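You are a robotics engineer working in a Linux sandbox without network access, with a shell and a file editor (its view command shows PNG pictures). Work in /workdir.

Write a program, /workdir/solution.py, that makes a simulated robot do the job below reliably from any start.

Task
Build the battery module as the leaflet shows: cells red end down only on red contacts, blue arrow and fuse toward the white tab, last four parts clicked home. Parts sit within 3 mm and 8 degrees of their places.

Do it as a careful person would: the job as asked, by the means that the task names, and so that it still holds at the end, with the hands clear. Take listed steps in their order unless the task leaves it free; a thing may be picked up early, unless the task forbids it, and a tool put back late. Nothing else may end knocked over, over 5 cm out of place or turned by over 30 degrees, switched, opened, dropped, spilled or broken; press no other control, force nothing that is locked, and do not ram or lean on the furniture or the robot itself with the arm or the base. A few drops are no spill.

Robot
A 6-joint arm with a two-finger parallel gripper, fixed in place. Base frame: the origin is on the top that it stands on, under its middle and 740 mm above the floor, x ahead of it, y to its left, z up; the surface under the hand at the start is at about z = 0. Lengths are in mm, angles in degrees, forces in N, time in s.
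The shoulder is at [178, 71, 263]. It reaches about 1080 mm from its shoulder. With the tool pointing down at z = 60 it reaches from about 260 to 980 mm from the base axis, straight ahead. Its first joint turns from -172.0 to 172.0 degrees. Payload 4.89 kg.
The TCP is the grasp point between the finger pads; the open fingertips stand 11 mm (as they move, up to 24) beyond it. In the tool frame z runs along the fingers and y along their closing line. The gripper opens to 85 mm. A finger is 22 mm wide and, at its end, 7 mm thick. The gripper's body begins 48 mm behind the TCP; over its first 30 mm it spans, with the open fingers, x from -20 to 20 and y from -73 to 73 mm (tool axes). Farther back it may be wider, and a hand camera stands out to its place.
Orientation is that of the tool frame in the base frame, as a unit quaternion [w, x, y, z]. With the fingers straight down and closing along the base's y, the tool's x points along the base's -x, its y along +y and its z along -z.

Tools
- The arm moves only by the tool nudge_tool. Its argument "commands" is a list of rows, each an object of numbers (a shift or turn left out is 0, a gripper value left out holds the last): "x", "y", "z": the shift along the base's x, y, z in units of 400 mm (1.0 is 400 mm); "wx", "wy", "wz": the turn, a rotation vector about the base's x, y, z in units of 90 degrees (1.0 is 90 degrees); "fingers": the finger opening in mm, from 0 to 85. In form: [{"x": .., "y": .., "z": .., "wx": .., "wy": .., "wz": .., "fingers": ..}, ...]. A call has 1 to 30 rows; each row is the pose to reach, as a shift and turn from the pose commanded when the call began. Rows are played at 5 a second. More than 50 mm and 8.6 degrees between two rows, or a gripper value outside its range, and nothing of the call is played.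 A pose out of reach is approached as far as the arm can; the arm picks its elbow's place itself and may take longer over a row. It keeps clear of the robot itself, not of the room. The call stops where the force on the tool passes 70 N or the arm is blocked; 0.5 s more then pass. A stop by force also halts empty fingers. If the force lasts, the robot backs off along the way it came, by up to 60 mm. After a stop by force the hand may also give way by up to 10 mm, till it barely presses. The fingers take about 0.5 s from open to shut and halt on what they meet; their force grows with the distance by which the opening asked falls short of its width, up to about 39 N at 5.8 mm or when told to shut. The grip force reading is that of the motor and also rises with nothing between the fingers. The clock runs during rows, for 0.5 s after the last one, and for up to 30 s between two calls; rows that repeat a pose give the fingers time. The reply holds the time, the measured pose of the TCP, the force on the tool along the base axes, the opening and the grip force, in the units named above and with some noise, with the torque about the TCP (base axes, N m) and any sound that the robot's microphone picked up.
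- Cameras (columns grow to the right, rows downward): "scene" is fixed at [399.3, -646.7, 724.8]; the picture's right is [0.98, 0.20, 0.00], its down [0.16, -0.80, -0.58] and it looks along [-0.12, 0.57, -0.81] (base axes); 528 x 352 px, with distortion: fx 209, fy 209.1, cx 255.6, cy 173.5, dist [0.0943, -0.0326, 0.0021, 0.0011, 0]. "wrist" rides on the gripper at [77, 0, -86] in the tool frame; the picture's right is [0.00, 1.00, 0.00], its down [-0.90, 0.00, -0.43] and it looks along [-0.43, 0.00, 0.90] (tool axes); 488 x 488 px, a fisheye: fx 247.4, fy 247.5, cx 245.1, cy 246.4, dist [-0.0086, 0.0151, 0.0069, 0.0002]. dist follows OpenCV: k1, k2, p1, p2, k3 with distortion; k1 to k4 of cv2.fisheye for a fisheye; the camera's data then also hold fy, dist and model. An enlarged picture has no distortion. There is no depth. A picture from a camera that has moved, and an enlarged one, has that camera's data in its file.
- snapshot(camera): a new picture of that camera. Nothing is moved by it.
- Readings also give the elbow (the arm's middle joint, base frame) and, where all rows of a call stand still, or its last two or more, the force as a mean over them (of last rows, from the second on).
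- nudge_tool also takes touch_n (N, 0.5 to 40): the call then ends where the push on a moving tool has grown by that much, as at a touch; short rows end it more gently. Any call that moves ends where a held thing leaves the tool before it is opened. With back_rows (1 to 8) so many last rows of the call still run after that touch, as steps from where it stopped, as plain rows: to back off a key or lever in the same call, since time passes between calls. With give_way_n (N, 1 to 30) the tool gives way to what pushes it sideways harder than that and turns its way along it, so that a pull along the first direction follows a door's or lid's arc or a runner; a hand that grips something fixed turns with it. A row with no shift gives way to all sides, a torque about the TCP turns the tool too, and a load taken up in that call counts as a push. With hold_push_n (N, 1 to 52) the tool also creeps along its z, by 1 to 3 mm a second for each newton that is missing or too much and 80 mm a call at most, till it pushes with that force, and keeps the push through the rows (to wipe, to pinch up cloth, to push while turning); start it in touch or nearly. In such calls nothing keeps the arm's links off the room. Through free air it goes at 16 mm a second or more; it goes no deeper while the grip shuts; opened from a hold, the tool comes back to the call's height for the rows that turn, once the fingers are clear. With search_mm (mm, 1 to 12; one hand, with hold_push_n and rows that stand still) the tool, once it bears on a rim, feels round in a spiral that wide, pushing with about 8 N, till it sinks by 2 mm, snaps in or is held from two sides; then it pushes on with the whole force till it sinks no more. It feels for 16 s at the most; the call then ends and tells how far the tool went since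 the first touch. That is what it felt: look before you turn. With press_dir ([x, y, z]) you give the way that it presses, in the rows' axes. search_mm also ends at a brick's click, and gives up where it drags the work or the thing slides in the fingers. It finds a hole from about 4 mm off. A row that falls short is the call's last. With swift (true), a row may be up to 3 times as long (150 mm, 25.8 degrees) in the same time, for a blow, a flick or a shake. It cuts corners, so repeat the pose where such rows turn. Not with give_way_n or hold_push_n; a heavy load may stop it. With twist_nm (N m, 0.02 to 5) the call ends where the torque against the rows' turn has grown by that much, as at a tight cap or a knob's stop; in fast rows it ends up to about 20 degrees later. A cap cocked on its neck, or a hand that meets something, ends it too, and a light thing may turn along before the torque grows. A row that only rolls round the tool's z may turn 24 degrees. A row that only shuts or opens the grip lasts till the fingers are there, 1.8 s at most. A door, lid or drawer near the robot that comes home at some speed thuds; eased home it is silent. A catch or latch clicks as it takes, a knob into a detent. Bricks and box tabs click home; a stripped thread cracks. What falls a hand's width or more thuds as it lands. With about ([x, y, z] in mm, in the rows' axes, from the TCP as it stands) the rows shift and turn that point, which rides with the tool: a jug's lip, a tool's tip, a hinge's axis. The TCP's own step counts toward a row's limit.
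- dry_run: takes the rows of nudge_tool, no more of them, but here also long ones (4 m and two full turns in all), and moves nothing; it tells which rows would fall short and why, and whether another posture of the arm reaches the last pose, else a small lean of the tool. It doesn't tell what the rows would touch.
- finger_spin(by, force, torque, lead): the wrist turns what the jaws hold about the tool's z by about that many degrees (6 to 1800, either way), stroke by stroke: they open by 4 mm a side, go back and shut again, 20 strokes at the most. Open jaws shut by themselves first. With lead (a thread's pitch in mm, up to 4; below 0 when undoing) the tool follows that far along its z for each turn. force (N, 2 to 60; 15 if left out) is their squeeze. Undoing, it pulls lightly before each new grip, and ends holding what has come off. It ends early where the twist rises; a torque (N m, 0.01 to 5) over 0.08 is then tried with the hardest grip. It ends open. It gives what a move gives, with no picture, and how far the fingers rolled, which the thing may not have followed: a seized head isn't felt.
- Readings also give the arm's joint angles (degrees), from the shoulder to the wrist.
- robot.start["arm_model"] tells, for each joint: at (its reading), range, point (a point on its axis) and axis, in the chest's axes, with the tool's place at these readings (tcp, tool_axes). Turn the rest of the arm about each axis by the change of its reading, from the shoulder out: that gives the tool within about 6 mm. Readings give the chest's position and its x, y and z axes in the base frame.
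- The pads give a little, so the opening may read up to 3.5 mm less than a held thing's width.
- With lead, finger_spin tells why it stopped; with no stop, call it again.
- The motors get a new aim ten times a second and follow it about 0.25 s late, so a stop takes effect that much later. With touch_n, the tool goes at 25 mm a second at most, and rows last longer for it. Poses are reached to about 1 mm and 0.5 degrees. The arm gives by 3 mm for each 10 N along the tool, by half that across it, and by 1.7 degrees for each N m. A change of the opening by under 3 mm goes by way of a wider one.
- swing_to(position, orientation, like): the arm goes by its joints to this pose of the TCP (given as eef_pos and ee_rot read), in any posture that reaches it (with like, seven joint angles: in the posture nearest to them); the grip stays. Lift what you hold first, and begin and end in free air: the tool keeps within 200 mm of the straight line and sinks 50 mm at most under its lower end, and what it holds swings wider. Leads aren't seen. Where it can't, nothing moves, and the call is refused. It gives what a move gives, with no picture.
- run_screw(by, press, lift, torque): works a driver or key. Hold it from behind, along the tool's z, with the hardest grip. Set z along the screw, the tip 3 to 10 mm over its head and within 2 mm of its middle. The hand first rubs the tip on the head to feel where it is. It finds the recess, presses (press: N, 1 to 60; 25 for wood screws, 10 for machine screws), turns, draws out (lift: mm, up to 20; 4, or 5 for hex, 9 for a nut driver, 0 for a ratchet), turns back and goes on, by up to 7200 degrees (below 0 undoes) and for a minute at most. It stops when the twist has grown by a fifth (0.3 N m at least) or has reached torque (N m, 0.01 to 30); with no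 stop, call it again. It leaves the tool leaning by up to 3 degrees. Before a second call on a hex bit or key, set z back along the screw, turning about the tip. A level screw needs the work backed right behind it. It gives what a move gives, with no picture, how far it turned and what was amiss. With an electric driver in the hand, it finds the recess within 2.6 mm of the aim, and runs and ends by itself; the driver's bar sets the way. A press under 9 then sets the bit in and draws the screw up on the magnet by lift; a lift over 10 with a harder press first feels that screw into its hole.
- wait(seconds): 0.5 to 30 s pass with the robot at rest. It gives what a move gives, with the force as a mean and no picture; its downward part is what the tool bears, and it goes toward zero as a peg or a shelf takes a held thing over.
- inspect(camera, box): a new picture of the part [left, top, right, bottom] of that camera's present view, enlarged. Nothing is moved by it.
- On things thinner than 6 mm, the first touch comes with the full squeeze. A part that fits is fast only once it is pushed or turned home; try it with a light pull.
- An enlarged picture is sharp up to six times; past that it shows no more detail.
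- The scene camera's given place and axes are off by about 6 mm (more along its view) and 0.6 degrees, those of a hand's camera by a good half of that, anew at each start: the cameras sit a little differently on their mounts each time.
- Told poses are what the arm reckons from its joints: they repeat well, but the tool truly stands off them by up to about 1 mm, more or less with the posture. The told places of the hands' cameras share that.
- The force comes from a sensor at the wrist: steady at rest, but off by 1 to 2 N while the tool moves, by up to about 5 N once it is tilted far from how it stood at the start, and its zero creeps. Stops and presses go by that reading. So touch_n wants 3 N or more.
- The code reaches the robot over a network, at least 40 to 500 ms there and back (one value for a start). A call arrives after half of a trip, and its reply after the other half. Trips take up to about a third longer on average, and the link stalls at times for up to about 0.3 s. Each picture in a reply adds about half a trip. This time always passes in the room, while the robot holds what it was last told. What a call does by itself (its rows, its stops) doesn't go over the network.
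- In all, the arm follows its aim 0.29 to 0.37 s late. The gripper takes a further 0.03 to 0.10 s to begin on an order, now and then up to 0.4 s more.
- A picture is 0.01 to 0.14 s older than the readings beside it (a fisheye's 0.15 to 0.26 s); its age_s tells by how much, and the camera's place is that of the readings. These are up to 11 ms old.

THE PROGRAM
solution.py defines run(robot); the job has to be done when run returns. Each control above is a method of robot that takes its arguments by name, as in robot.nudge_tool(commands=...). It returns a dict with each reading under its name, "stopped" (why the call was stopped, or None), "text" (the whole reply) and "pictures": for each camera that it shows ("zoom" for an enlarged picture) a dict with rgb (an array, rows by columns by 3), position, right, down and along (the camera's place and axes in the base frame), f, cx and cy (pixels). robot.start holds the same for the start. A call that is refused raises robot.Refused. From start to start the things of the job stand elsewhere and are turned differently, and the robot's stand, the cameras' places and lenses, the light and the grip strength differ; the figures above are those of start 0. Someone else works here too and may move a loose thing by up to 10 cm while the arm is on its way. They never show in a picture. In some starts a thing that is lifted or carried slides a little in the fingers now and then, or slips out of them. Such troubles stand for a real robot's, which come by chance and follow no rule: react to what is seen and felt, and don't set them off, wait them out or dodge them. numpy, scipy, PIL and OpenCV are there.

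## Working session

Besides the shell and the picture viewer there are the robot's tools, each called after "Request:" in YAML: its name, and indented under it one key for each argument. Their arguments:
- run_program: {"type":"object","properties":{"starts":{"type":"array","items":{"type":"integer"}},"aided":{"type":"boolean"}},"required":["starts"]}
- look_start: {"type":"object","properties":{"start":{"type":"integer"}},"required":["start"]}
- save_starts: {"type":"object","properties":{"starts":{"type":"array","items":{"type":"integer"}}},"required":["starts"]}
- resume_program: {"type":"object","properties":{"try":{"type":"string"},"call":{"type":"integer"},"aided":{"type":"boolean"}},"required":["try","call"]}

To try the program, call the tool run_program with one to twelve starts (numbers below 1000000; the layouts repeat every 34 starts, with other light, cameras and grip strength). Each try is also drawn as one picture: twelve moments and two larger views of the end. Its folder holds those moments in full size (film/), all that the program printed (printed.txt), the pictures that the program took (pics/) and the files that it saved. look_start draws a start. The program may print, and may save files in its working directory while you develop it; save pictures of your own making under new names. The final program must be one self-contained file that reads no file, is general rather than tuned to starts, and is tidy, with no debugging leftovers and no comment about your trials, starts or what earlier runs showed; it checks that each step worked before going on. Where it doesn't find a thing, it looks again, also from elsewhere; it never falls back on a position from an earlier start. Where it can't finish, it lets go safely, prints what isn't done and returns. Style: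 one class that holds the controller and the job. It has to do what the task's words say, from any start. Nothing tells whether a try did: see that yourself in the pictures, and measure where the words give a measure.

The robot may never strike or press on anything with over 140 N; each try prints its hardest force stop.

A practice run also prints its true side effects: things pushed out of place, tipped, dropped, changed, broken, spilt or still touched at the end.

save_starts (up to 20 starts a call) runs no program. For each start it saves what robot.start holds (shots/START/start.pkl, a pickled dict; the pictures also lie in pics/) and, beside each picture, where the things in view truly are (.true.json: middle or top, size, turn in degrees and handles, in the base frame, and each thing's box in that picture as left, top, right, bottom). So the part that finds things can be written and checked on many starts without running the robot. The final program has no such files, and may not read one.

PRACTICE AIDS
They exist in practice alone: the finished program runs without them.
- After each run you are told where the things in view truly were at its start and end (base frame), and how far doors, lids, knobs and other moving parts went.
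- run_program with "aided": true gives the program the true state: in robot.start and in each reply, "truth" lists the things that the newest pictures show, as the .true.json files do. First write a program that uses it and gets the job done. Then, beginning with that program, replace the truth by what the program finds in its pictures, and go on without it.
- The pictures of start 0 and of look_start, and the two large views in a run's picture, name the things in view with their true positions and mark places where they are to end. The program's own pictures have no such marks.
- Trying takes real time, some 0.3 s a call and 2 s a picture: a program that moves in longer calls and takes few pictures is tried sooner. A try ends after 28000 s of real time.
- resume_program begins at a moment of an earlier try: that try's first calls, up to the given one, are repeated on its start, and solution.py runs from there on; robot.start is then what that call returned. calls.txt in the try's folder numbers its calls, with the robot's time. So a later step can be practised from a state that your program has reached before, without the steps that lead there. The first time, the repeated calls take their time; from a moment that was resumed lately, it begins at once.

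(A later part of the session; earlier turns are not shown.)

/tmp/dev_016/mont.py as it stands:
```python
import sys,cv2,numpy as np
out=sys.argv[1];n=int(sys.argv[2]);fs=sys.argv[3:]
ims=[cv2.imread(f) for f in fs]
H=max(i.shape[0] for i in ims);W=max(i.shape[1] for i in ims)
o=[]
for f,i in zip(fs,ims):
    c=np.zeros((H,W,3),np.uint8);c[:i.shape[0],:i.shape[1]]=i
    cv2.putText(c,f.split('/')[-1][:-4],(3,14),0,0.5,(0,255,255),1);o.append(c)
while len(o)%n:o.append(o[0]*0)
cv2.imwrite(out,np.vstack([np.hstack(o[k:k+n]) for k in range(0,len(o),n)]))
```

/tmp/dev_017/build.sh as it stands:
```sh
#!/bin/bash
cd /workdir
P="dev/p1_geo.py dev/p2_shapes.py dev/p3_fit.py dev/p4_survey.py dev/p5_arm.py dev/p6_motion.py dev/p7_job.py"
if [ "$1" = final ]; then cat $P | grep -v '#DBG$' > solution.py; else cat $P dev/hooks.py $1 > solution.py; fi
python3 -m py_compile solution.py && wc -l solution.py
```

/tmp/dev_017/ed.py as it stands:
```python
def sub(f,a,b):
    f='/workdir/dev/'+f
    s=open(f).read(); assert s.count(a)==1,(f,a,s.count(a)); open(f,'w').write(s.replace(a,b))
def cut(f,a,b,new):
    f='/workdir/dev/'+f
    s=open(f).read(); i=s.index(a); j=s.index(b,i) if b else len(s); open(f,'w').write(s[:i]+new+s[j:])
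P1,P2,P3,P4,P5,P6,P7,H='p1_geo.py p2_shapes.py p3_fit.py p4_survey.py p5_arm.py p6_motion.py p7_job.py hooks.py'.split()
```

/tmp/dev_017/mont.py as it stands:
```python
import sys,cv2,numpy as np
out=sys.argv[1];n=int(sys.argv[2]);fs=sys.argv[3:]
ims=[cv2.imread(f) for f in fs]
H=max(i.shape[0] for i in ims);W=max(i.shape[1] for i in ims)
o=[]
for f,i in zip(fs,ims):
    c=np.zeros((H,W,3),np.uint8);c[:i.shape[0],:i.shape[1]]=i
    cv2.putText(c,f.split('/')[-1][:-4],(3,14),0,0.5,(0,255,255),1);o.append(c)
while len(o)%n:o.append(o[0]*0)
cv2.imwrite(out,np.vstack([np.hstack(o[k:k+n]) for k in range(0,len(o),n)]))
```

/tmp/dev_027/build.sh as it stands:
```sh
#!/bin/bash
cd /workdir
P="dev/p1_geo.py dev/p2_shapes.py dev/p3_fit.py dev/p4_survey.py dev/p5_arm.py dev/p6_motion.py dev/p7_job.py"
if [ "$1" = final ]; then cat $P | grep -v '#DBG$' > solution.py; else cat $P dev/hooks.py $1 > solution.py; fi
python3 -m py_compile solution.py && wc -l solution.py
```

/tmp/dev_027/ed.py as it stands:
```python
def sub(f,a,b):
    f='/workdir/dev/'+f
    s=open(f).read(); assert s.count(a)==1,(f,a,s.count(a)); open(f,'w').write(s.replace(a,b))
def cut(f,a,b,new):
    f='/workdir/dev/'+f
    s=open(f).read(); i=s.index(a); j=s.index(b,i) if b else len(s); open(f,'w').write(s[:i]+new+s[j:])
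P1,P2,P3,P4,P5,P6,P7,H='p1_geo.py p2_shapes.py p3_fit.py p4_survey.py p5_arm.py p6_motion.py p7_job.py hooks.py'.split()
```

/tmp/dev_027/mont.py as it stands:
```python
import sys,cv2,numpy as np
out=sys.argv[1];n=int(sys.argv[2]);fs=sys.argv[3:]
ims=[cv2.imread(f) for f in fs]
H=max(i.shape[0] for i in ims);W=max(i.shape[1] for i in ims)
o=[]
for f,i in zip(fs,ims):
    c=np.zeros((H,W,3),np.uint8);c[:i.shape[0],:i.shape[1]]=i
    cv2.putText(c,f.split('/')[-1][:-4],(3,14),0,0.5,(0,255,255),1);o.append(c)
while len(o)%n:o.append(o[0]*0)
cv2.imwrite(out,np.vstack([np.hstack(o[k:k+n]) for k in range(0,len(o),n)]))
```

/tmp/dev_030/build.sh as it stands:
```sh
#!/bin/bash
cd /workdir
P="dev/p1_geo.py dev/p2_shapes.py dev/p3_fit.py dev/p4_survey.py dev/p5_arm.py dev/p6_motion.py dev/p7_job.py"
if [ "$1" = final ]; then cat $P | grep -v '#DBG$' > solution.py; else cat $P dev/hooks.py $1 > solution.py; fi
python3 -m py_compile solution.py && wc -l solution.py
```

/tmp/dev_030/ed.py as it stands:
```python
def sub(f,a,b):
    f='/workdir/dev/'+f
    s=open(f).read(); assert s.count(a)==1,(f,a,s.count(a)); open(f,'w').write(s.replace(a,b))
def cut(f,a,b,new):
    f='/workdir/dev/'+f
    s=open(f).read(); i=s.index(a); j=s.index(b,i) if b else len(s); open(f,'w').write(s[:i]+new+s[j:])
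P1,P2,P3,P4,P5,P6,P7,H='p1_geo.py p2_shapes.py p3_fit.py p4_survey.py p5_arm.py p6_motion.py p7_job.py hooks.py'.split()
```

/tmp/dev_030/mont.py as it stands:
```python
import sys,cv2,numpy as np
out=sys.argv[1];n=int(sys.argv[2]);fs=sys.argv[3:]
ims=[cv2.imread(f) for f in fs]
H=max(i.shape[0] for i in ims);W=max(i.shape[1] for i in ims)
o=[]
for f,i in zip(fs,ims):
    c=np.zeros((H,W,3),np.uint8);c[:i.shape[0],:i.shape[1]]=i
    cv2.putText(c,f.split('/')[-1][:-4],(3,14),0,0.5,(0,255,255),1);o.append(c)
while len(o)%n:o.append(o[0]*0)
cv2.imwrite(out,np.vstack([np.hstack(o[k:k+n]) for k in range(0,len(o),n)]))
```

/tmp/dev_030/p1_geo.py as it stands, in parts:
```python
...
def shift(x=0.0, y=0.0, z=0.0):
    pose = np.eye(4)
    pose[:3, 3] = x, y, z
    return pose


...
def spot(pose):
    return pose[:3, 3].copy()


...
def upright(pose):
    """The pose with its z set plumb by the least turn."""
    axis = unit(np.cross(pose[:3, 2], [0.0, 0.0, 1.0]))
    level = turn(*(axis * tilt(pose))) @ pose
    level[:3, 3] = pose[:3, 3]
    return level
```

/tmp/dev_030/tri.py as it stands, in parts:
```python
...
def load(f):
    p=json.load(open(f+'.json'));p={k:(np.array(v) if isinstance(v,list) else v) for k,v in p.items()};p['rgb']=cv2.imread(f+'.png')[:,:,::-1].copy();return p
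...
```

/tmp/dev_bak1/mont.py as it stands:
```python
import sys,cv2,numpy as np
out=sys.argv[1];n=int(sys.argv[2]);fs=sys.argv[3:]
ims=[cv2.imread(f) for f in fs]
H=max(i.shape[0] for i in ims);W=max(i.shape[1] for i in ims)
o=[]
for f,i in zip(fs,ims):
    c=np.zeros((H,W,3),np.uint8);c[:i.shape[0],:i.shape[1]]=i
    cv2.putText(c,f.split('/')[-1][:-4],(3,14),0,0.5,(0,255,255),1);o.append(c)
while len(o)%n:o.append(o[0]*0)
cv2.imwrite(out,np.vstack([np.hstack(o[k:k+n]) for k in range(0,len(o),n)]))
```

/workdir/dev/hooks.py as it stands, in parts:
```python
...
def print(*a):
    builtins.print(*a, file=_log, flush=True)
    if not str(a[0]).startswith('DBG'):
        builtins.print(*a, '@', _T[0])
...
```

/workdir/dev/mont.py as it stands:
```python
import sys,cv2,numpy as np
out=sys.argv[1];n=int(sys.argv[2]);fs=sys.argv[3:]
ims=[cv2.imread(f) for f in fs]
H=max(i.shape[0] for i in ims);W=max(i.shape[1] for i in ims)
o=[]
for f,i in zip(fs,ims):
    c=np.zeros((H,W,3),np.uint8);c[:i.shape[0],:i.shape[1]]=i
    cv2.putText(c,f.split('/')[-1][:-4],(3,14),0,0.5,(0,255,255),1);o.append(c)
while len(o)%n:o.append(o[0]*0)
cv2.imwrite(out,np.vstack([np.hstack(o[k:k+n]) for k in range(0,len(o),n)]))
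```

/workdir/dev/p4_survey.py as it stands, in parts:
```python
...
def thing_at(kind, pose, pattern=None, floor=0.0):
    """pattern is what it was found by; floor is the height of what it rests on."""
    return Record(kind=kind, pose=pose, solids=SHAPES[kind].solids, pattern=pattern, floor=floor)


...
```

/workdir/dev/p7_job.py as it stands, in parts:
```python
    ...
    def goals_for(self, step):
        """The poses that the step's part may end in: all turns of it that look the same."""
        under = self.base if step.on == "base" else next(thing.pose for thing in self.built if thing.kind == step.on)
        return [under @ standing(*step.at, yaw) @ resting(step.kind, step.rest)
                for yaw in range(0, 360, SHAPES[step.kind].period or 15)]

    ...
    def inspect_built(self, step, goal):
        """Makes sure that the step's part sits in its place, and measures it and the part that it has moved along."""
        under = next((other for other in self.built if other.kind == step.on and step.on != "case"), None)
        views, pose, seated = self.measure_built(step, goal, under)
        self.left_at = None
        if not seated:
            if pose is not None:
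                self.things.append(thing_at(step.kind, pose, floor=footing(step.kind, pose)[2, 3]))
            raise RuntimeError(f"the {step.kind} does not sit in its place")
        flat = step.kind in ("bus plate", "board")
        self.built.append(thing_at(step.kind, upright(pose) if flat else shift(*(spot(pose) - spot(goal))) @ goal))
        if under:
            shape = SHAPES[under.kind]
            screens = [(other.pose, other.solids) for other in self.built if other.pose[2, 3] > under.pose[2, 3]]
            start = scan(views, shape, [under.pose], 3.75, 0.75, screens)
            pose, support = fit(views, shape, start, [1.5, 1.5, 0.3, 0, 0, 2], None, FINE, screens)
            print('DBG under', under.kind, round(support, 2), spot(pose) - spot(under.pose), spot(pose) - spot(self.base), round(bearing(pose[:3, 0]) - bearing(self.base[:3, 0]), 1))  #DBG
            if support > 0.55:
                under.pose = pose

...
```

```bash
cd /workdir && dev/build.sh final && grep -n -i "dbg\|debug\|truth\|start [0-9]\|trial\|pickle\|open(" solution.py; awk 'length>120' solution.py | wc -l; grep -c "^class " solution.py; cat dev/p4_survey.py
```

```text
1828 solution.py
411:        def misses(trial):
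412:            pose, cameras = arrange(trial)
0
1


# ---------------------------------------------------------------- finding things by their colours

TABLE_RGB = np.array([140.0, 175.0, 200.0], np.float32)
GRID = 3.0


def ramp(value, zero, one):
    return np.clip((value - zero) / (one - zero), 0.0, 1.0)


def table_colour(view):
    pixels = view.rgb.reshape(-1, 3).astype(np.float32)
    r, g, b = pixels.T
    bluish = (b > 1.15 * r) & (g > 1.05 * r) & (b < 1.9 * r) & (g > 60)
    return np.median(pixels[bluish], axis=0) if bluish.mean() > 0.01 else TABLE_RGB


def colour_classes(view):
    """How well each pixel suits each named colour (0 to 1), judged against the table's blue."""
    if view.classes:
        return view.classes
    rgb = cv2.GaussianBlur(view.rgb.astype(np.float32), (0, 0), 0.7) / table_colour(view) * TABLE_RGB + 1.0
    share = rgb / TABLE_RGB
    plain = ((np.ptp(share, axis=2) < 0.12) & (np.abs(share[..., 1] - 1) < 0.35)).astype(np.float32)
    light = (cv2.blur(share[..., 1] * plain, (91, 91)) + 0.02) / (cv2.blur(plain, (91, 91)) + 0.02)
    r, g, b = np.moveaxis(rgb / light[..., None], 2, 0)
    warm, yellow = (r - g) / (r + 20), (g - b) / (r + 20)
    classes = {
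        "table": ramp(r / b, 0.84, 0.77) * ramp(r / b, 0.48, 0.58) * ramp(g / b, 1.02, 0.95) * ramp(g, 70, 105),
        "red": ramp(warm, 0.08, 0.25) * ramp(yellow, 0.2, 0.1),
        "orange": ramp(warm + yellow, 0.14, 0.22) * ramp(warm, 0.0, 0.05)
        * ramp(yellow, 0.06, 0.13) * ramp(yellow, 0.5, 0.4),
        "green": ramp((g - r) / (g + 10), 0.14, 0.26) * ramp((g - b) / (g + 10), -0.02, 0.08),
        "blue": ramp((b - g) / (b + 20), 0.18, 0.3) * ramp(b, 70, 110),
        "pale": ramp(r / b, 0.78, 0.9) * ramp(r / g, 1.25, 1.12) * ramp(g, 120, 160),
        "white": ramp(r / b, 0.78, 0.88) * ramp(r / g, 1.25, 1.12) * ramp(g, 175, 200),
        "dark": ramp(np.maximum(np.maximum(r, g), b), 150, 105) * ramp(g / b, 1.3, 1.1),
        "black": ramp(np.maximum(np.maximum(r, g), b), 62, 38)}
    classes["cell"] = np.maximum(classes["red"], classes["green"])
    classes["light"] = 1 - classes["dark"]
    classes["open"] = np.maximum(classes["table"], 0.6 * classes["pale"])
    classes["taken"] = 1 - classes["table"]
    classes["bare"] = 1 - classes["green"]
    view.classes.update({name: values.astype(np.float32) for name, values in classes.items()})
    return view.classes


def silhouette(view, pose, solids, grow=2):
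    """The pixels that the solids cover in a wide picture."""
    mask = np.zeros(view.rgb.shape[:2], np.uint8)
    for solid in solids:
        rims = np.stack([solid.lower, solid.upper])
        if not solid.round:
            sides = np.roll(rims, 1, axis=1) - rims
            rims = np.concatenate([rims + share * sides for share in np.arange(8) / 8], axis=1)
        levels = np.linspace(rims[0], rims[1], 2 + int(solid.half[2] / 25))
        local = carry(inverse(view.pose) @ pose, levels)
        for slab in np.concatenate([local[:-1], local[1:]], axis=1):
            slab = slab[unit(slab)[:, 2] > -0.2]
            if len(slab) > 2:
                cv2.fillConvexPoly(mask, cv2.convexHull(np.round(to_pixels(view, slab)).astype(np.int32)), 1)
    return cv2.dilate(mask, np.ones((2 * grow + 1,) * 2, np.uint8)) > 0


def make_chart(views, frame, half):
    """A level grid round the frame's origin, on which the wide views' colours are laid at any height."""
    xs, ys = (np.arange(-(size // GRID), size // GRID + 1) * GRID for size in half)
    x, y = np.meshgrid(xs, ys, indexing="ij")
    layers = []
    for view in views:
        rows, columns = np.indices(view.rgb.shape[:2])
        clear = np.hypot(columns - view.centre[0], rows - view.centre[1]) < 1.08 * view.focal[0]
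        layers.append(Record(view=view, clear=clear.astype(np.float32), pixels={}))
        for pose, solids in view.screens:
            layers[-1].clear[silhouette(view, pose, solids, 3)] = 0
    return Record(layers=layers, frame=frame, points=carry(frame, np.dstack([x, y, 0 * x])), maps={})


def hide(chart, pose, solids):
    """Leaves out what the solids cover in the chart's pictures."""
    for layer in chart.layers:
        layer.clear[silhouette(layer.view, pose, solids)] = 0
    chart.maps.clear()


def chart_map(chart, colour, z):
    """The colour's mean over the views at that height, and how well each place is seen."""
    if (colour, z) not in chart.maps:
        total = weights = 0.0
        for layer in chart.layers:
            if z not in layer.pixels:
                points = chart.points + [0, 0, z]
                steep = -unit(points - spot(layer.view.pose))[..., 2]
                layer.pixels[z] = project(layer.view, points).astype(np.float32), np.maximum(steep, 0) ** 4
            pixels, steep = layer.pixels[z]
            weight = steep * cv2.remap(layer.clear, pixels, None, cv2.INTER_LINEAR)
            total = total + weight * cv2.remap(colour_classes(layer.view)[colour], pixels, None, cv2.INTER_LINEAR)
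            weights = weights + weight
        seen = ramp(weights, 0.0, 0.04)
        chart.maps[colour, z] = np.dstack([seen * total / (weights + 1e-6), seen]).astype(np.float32)
    return chart.maps[colour, z]


def patch(x0, x1, y0, y1):
    return np.array([(x, y) for x in np.arange(x0, x1 + 0.1, 1.5) for y in np.arange(y0, y1 + 0.1, 1.5)])


def ring(inner, outer, at=(0, 0)):
    points = patch(-outer, outer, -outer, outer)
    radius = np.linalg.norm(points, axis=1)
    return points[(radius >= inner) & (radius <= outer)] + at


def matches(chart, pattern, count, least=0.2):
    """The best places of a pattern of colours on the chart, as (score, pose), best first."""
    best, yaws = np.zeros(chart.points.shape[:2]), np.zeros(chart.points.shape[:2])
    for yaw in pattern.yaws:
        score = 1.0
        for colour, z, points, enough in pattern.patches:
            cells = np.round(points @ turn(z=yaw)[:2, :2].T / GRID).astype(int)
            reach = np.abs(cells).max()
            kernel = np.zeros((2 * reach + 1,) * 2, np.float32)
            np.add.at(kernel, tuple((cells + reach).T), 1.0 / len(cells))
            mean = cv2.filter2D(chart_map(chart, colour, z), -1, kernel, borderType=cv2.BORDER_CONSTANT)
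            value = mean[..., 0] / np.maximum(mean[..., 1], 0.5)
            score = score * (np.minimum(value / enough, 1.0) * 0.9 + 0.1 * value)
        yaws[score > best] = yaw
        best = np.maximum(best, score)
    best[np.linalg.norm(chart.points[..., :2] - SHOULDER[:2], axis=-1) < 170] = 0
    found = []
    while len(found) < count and best.max() > least:
        at = np.unravel_index(best.argmax(), best.shape)
        found.append((float(best[at]), standing(*chart.points[at][:2], 0, bearing(chart.frame[:3, 0]) + yaws[at])))
        best[np.linalg.norm(chart.points - chart.points[at], axis=-1) < pattern.spacing] = 0
    return found


def frame_of(half_x, half_y, inner, outer):
    """A rectangular band from inner to outer beyond the given half sizes."""
    points = patch(-half_x - outer, half_x + outer, -half_y - outer, half_y + outer)
    return points[np.max(np.abs(points) - [half_x, half_y], axis=1) >= inner]


def pattern_of(kind, spacing, *patches, yaws=(0,), rest=UP):
    """patches are (colour, height, points, the share of them that is enough); rest is how the thing lies there."""
    return Record(kind=kind, spacing=spacing, patches=patches, yaws=yaws, rest=rest)


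BASE_PATTERN = pattern_of(
    "fixture", 80, ("red", 16, np.vstack([ring(0, 8, at) for at in POCKETS[:6:2]]), 0.9),
    ("orange", 16, np.vstack([ring(0, 5, polar(52, a)) for a in (90, 180, 270)]), 0.8),
    ("white", 9, np.vstack([ring(0, 14, polar(72, a)) for a in (45, 135, 225, 315)]), 0.8), yaws=range(0, 360, 10))
PATTERNS = [
    pattern_of("case", 80, ("black", 130, ring(0, 36), 0.8), ("dark", 68, ring(0, 40), 0.95),
               ("dark", 9, ring(0, 40), 0.95), ("light", 130, ring(50, 58), 0.6), ("open", 0, ring(50, 70), 0.3)),
    pattern_of("leaflet", 200, ("pale", 0, patch(-16, -4, -204, 204), 0.95),
               ("table", 0, patch(4, 16, -204, 204), 0.95),
               ("pale", 0, np.vstack([patch(-24, -4, *ends) for ends in ((-206, -186), (186, 206))]), 0.8),
               ("table", 0, np.vstack([patch(-16, 0, *ends) for ends in ((-240, -220), (220, 240))]), 0.7),
               yaws=range(-30, 31, 2)),
    pattern_of("cell", 24, ("red", 68, ring(6, 11), 0.8), ("cell", 45, ring(6, 10), 0.8),
               ("cell", 16, ring(6, 10), 0.6)),
    pattern_of("cell", 24, ("green", 16, patch(-29, 13, -9, 9), 0.85), ("red", 16, patch(21, 30, -9, 9), 0.7),
               ("bare", 16, np.vstack([patch(-29, 13, *ends) for ends in ((-22, -17), (17, 22))]), 0.9),
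               yaws=range(0, 360, 15), rest=SIDE),
    pattern_of("board", 70, ("green", 9, ring(0, 36), 0.55), ("green", 9, ring(28, 36), 0.6),
               ("bare", 9, ring(46, 54), 0.9)),
    pattern_of("cell", 24, ("pale", 68, ring(0, 8), 0.7), ("green", 24, ring(0, 10), 0.3),
               ("cell", 9, ring(0, 10), 0.3), ("bare", 68, ring(18, 22), 0.7), rest=DOWN),
    pattern_of("fuse", 24, ("orange", 9, ring(0, 10), 0.8), rest=SIDE),
    pattern_of("cap", 24, ("blue", 16, ring(0, 10), 0.8), ("open", 9, ring(22, 30), 0.6)),
    pattern_of("bus plate", 70, ("white", 9, ring(14, 37), 0.85), ("table", 9, ring(46, 54), 0.8)),
    pattern_of("lid", 80, ("dark", 9, ring(0, 39), 0.95), ("open", 9, ring(49, 58), 0.85)),
    pattern_of("rack", 100, ("pale", 9, frame_of(105, 55, -12, -3), 0.85), ("table", 0, frame_of(105, 55, 5, 14), 0.9),
               yaws=range(0, 180, 6)),
    pattern_of("fuse block", 40, ("white", 9, frame_of(25, 20, -12, -3), 0.85),
               ("table", 0, frame_of(25, 20, 6, 12), 0.85), yaws=range(0, 180, 15)),
    pattern_of("rest", 40, ("dark", 9, np.vstack([patch(x - 1.5, x + 1.5, -27, 27) for x in (-20, 20)]), 0.85),
               ("table", 0, np.vstack([patch(-9, 9, *ends) for ends in ((-27, -12), (12, 27))]), 0.8),
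               yaws=range(0, 180, 15)),
    pattern_of("sleeve", 30, ("dark", 24, ring(0, 5), 0.6), ("light", 24, ring(12, 15), 0.8),
               ("pale", 24, ring(11, 14), 0.25), ("table", 9, ring(24, 32), 0.8)),
]
FALLEN = [
    pattern_of("case", 80, ("dark", 68, patch(-60, 60, -27, 27), 0.85), ("dark", 45, patch(-60, 60, -36, 36), 0.85),
               ("light", 68, frame_of(68, 43, 12, 24), 0.7), yaws=range(0, 180, 15), rest=SIDE),
    pattern_of("sleeve", 30, ("taken", 24, ring(0, 11), 0.9), ("table", 9, ring(27, 35), 0.8), rest=SIDE)]
STRAY_COLOURS = {"cell": "green", "fuse": "orange", "cap": "blue"}


def thing_at(kind, pose, pattern=None, floor=0.0):
    """pattern is what it was found by; floor is the height of what it rests on."""
    return Record(kind=kind, pose=pose, solids=SHAPES[kind].solids, pattern=pattern, floor=floor)


def find_things(chart, wanted, least=0.6, patterns=PATTERNS):
    """Up to so many things of each kind.  Each one that is found is hidden from the search for the next."""
    things = []
    for pattern in patterns:
        count = wanted.get(pattern.kind, 0) - sum(thing.kind == pattern.kind for thing in things)
        if pattern.kind == "bus plate":
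            hide(chart, chart.frame, SHAPES["fixture"].solids)
        for _, place in matches(chart, pattern, count, least) if count > 0 else ():
            things.append(thing_at(pattern.kind, place @ resting(pattern.kind, pattern.rest), pattern))
            things[-1].score = _  #DBG
            hide(chart, things[-1].pose, things[-1].solids)
    return things


def find_stray(chart, kind, known):
    """A part of this kind where its colour shows best outside of the known things, at any height; or None."""
    best, stray = 0.7, None
    for z in range(9, 140, 10):
        mean = cv2.blur(chart_map(chart, STRAY_COLOURS[kind], z), (5, 5))
        shares = mean[..., 0] / np.maximum(mean[..., 1], 0.5)
        points, shares = chart.points[shares > best] + [0, 0, z], shares[shares > best]
        for thing in known:
            shares *= distance(thing.solids, carry(inverse(thing.pose), points)) > 6
        if shares.any():
            best, point = shares.max(), points[shares.argmax()]
            floor = max(z - LYING[kind][0], 1.0)
            stray = thing_at(kind, standing(*point[:2], floor) @ resting(kind, SIDE), floor=floor)
            print('DBG stray', kind, point, best)  #DBG
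    return stray
```

```bash
cd /workdir && sed -i 's/def misses(trial):/def misses(values):/; s/pose, cameras = arrange(trial)/pose, cameras = arrange(values)/' dev/p3_fit.py && dev/build.sh final && cp solution.py /tmp/final_v1.py && cp -r dev /tmp/dev_037 && ls dev/*.png . 2>/dev/null | head -60; ls runs/001* runs/002* 2>/dev/null | head -40
```

```text
1828 solution.py
dev/m.png
dev/m2.png
dev/sheet0.png
dev/sheet1.png
dev/sheet2.png

.:
__pycache__
dev
pics
runs
shots
solution.py
start0
runs/002_start1:
pics
```

```bash
cd /workdir && ls pics start0 start0/pics; ls runs | head -12; ls runs/003*/pics 2>/dev/null | head -30; python3 - <<'EOF'
import json
for t in json.load(open('/workdir/shots/0/pics/000_scene.true.json')) if __import__('os').path.exists('/workdir/shots/0/pics/000_scene.true.json') else []:
    if 'leaflet' in str(t): print(t)
EOF
```

```text
pics:

start0:
pics

start0/pics:
000_scene.json
000_scene.png
000_wrist.json
000_wrist.png
002_start1
004_start8
005_start0
006_start0
007_start0
008_start100
008_start101
009_start9
010_start35
010_start48
011_start37
011_start39
```

View /workdir/runs/034_start240/film.png

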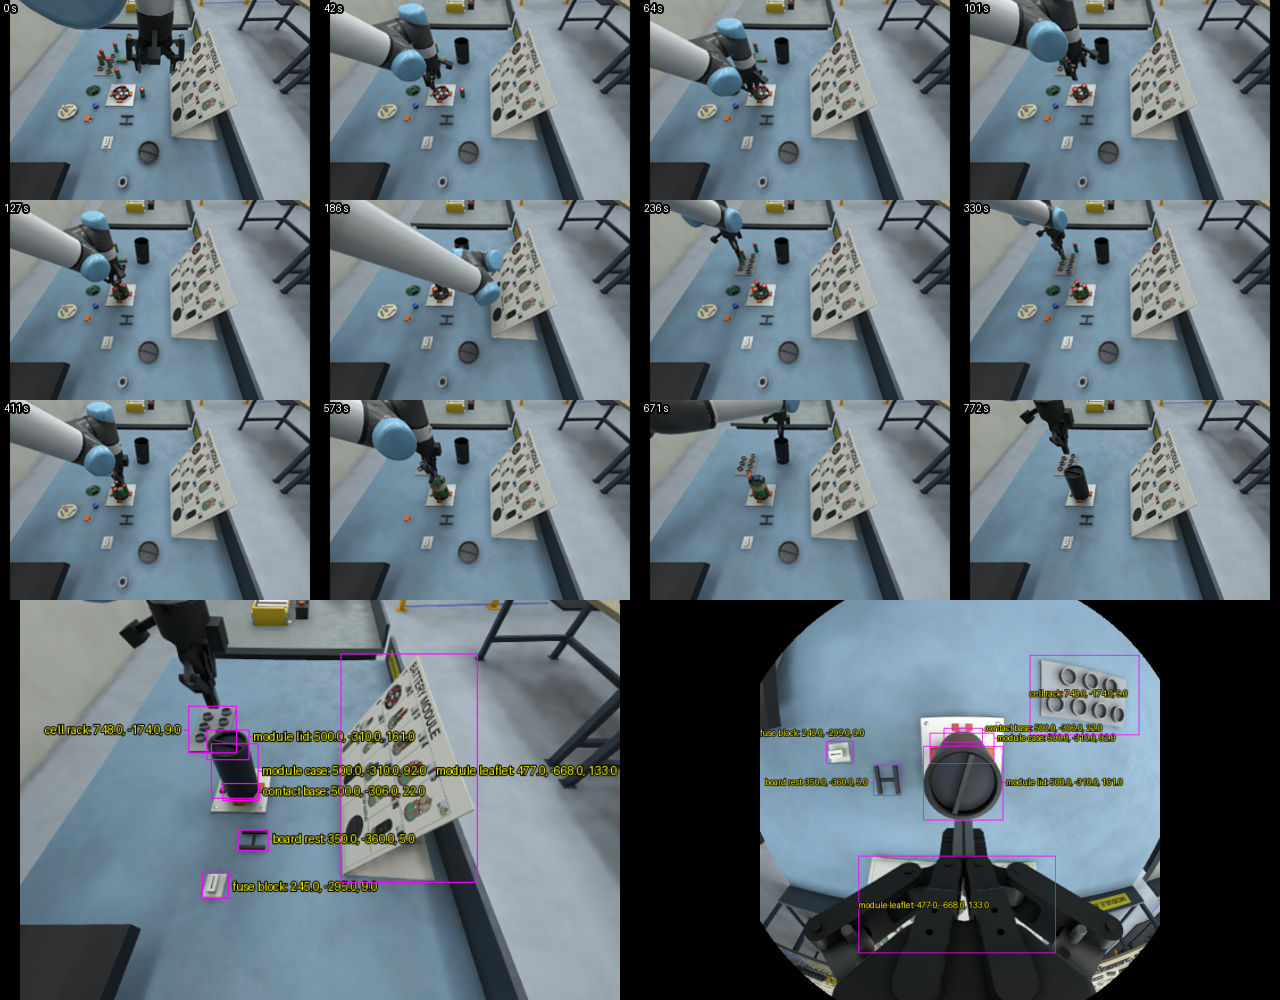

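```bash
cd /workdir && ls runs/004_start8 runs/004_start8/pics runs/005_start0 runs/005_start0/pics runs/002_start1/pics | head -80
```

```text
runs/002_start1/pics:
000_scene.json
000_scene.png
000_wrist.json
000_wrist.png

runs/004_start8:
calls.txt
film
film.png
pics
printed.txt
solution.py

runs/004_start8/pics:
000_scene.json
000_scene.png
000_wrist.json
000_wrist.png
001_zoom.json
001_zoom.png
002_zoom.json
002_zoom.png
003_zoom.json
003_zoom.png
004_zoom.json
004_zoom.png
005_zoom.json
005_zoom.png
006_zoom.json
006_zoom.png
007_zoom.json
007_zoom.png
008_zoom.json
008_zoom.png

runs/005_start0:
calls.txt
film
film.png
pics
printed.txt
solution.py

runs/005_start0/pics:
000_scene.json
000_scene.png
000_wrist.json
000_wrist.png
004_zoom.json
004_zoom.png
007_zoom.json
007_zoom.png
011_zoom.json
011_zoom.png
014_zoom.json
014_zoom.png
```

```bash
cd /workdir && python3 dev/mont.py dev/m.png 4 runs/004_start8/pics/00[1-8]_zoom.png && python3 -c "
import cv2;print(cv2.imread('dev/m.png').shape)"
```

```text
(708, 2112, 3)
```

View /workdir/dev/m.png

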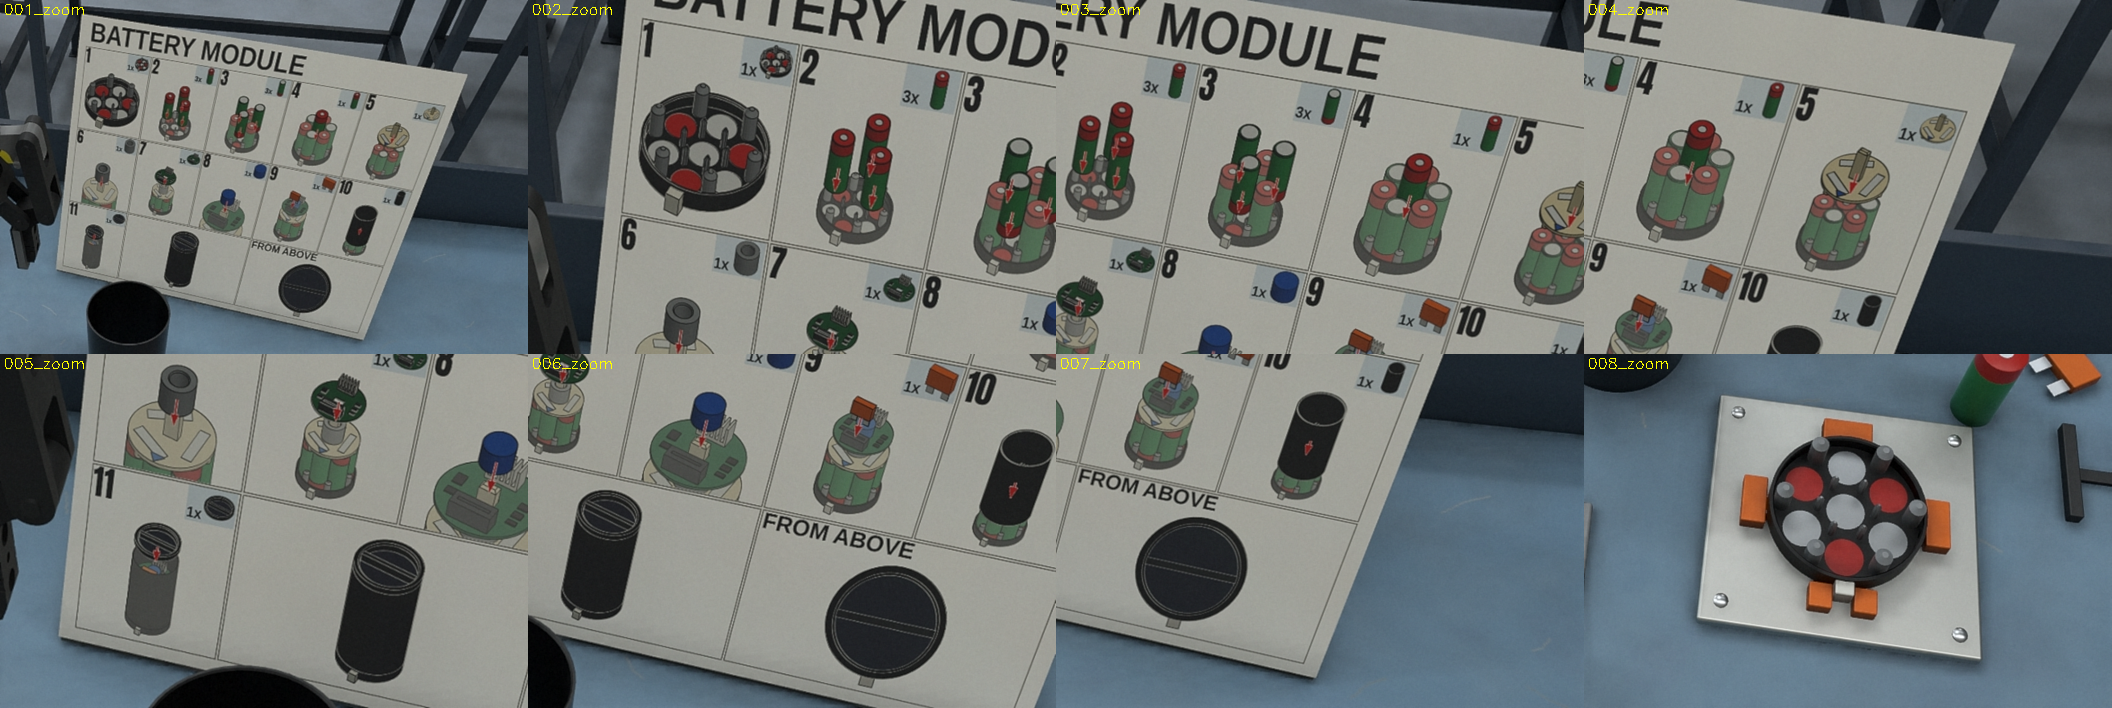

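```bash
cd /workdir && python3 - <<'EOF'
import cv2,numpy as np
ims=[cv2.imread(f'runs/004_start8/pics/00{k}_zoom.png') for k in (5,6,7)]
a=np.hstack([ims[0][160:352,300:460],ims[1][110:302,20:180],ims[2][10:202,170:330],ims[2][130:322,50:210]])
a=(255*(a/255.)**0.5).astype(np.uint8)
cv2.imwrite('dev/m.png',cv2.resize(a,None,fx=2.5,fy=2.5,interpolation=cv2.INTER_CUBIC))
EOF
```

```text
(no output)
```

View /workdir/dev/m.png

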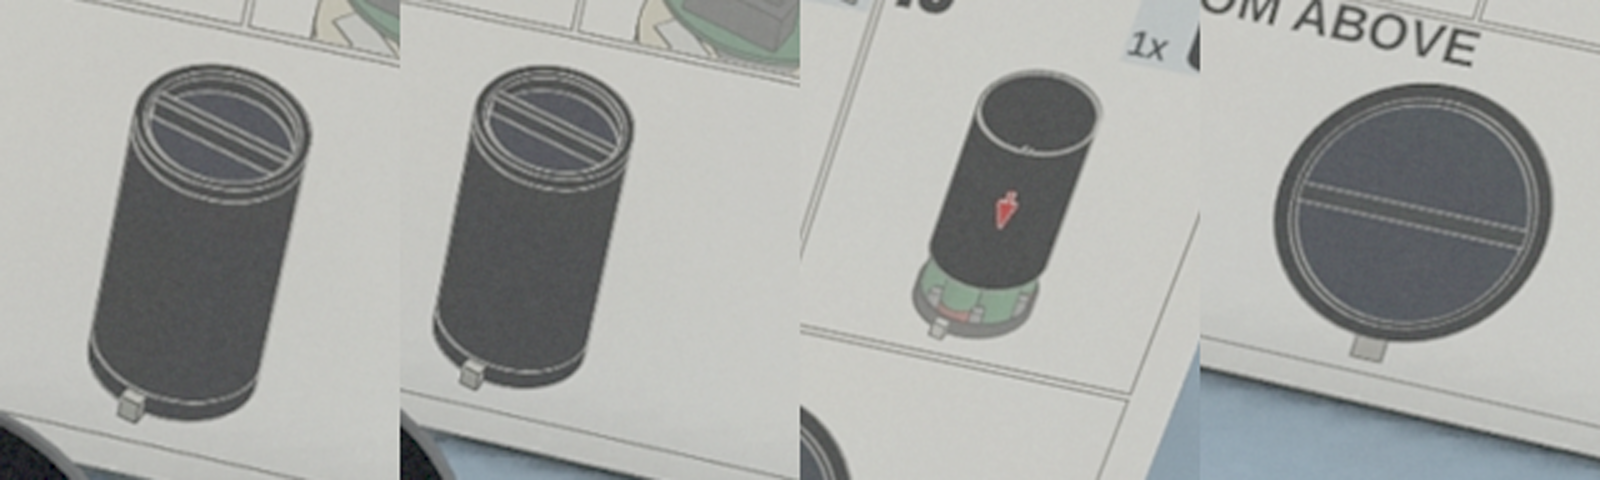

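```bash
cd /workdir && cat > /tmp/e3.py <<'EOF'
exec(open('/workdir/dev/ed.py').read())
sub(P7, """        flat = step.kind in ("bus plate", "board")
        self.built.append(thing_at(step.kind, upright(pose) if flat else shift(*(spot(pose) - spot(goal))) @ goal))
""", """        square = upright(pose) if step.kind in ("bus plate", "board") else self.goals_for(step)[0]
        self.built.append(thing_at(step.kind, shift(*(spot(pose) - spot(square))) @ square))
""")
sub(P7, '''"""Makes sure that the step's part sits in its place, and measures it and the part that it has moved along."""''',
'''"""Makes sure that the step's part sits in its place, and measures it and the part that it has moved along.

        A round part is kept with its x toward the tab, so that the lid's rib comes to lie across as on the leaflet.
        """''')
EOF
python3 /tmp/e3.py && dev/build.sh
```

```text
1929 solution.py
```

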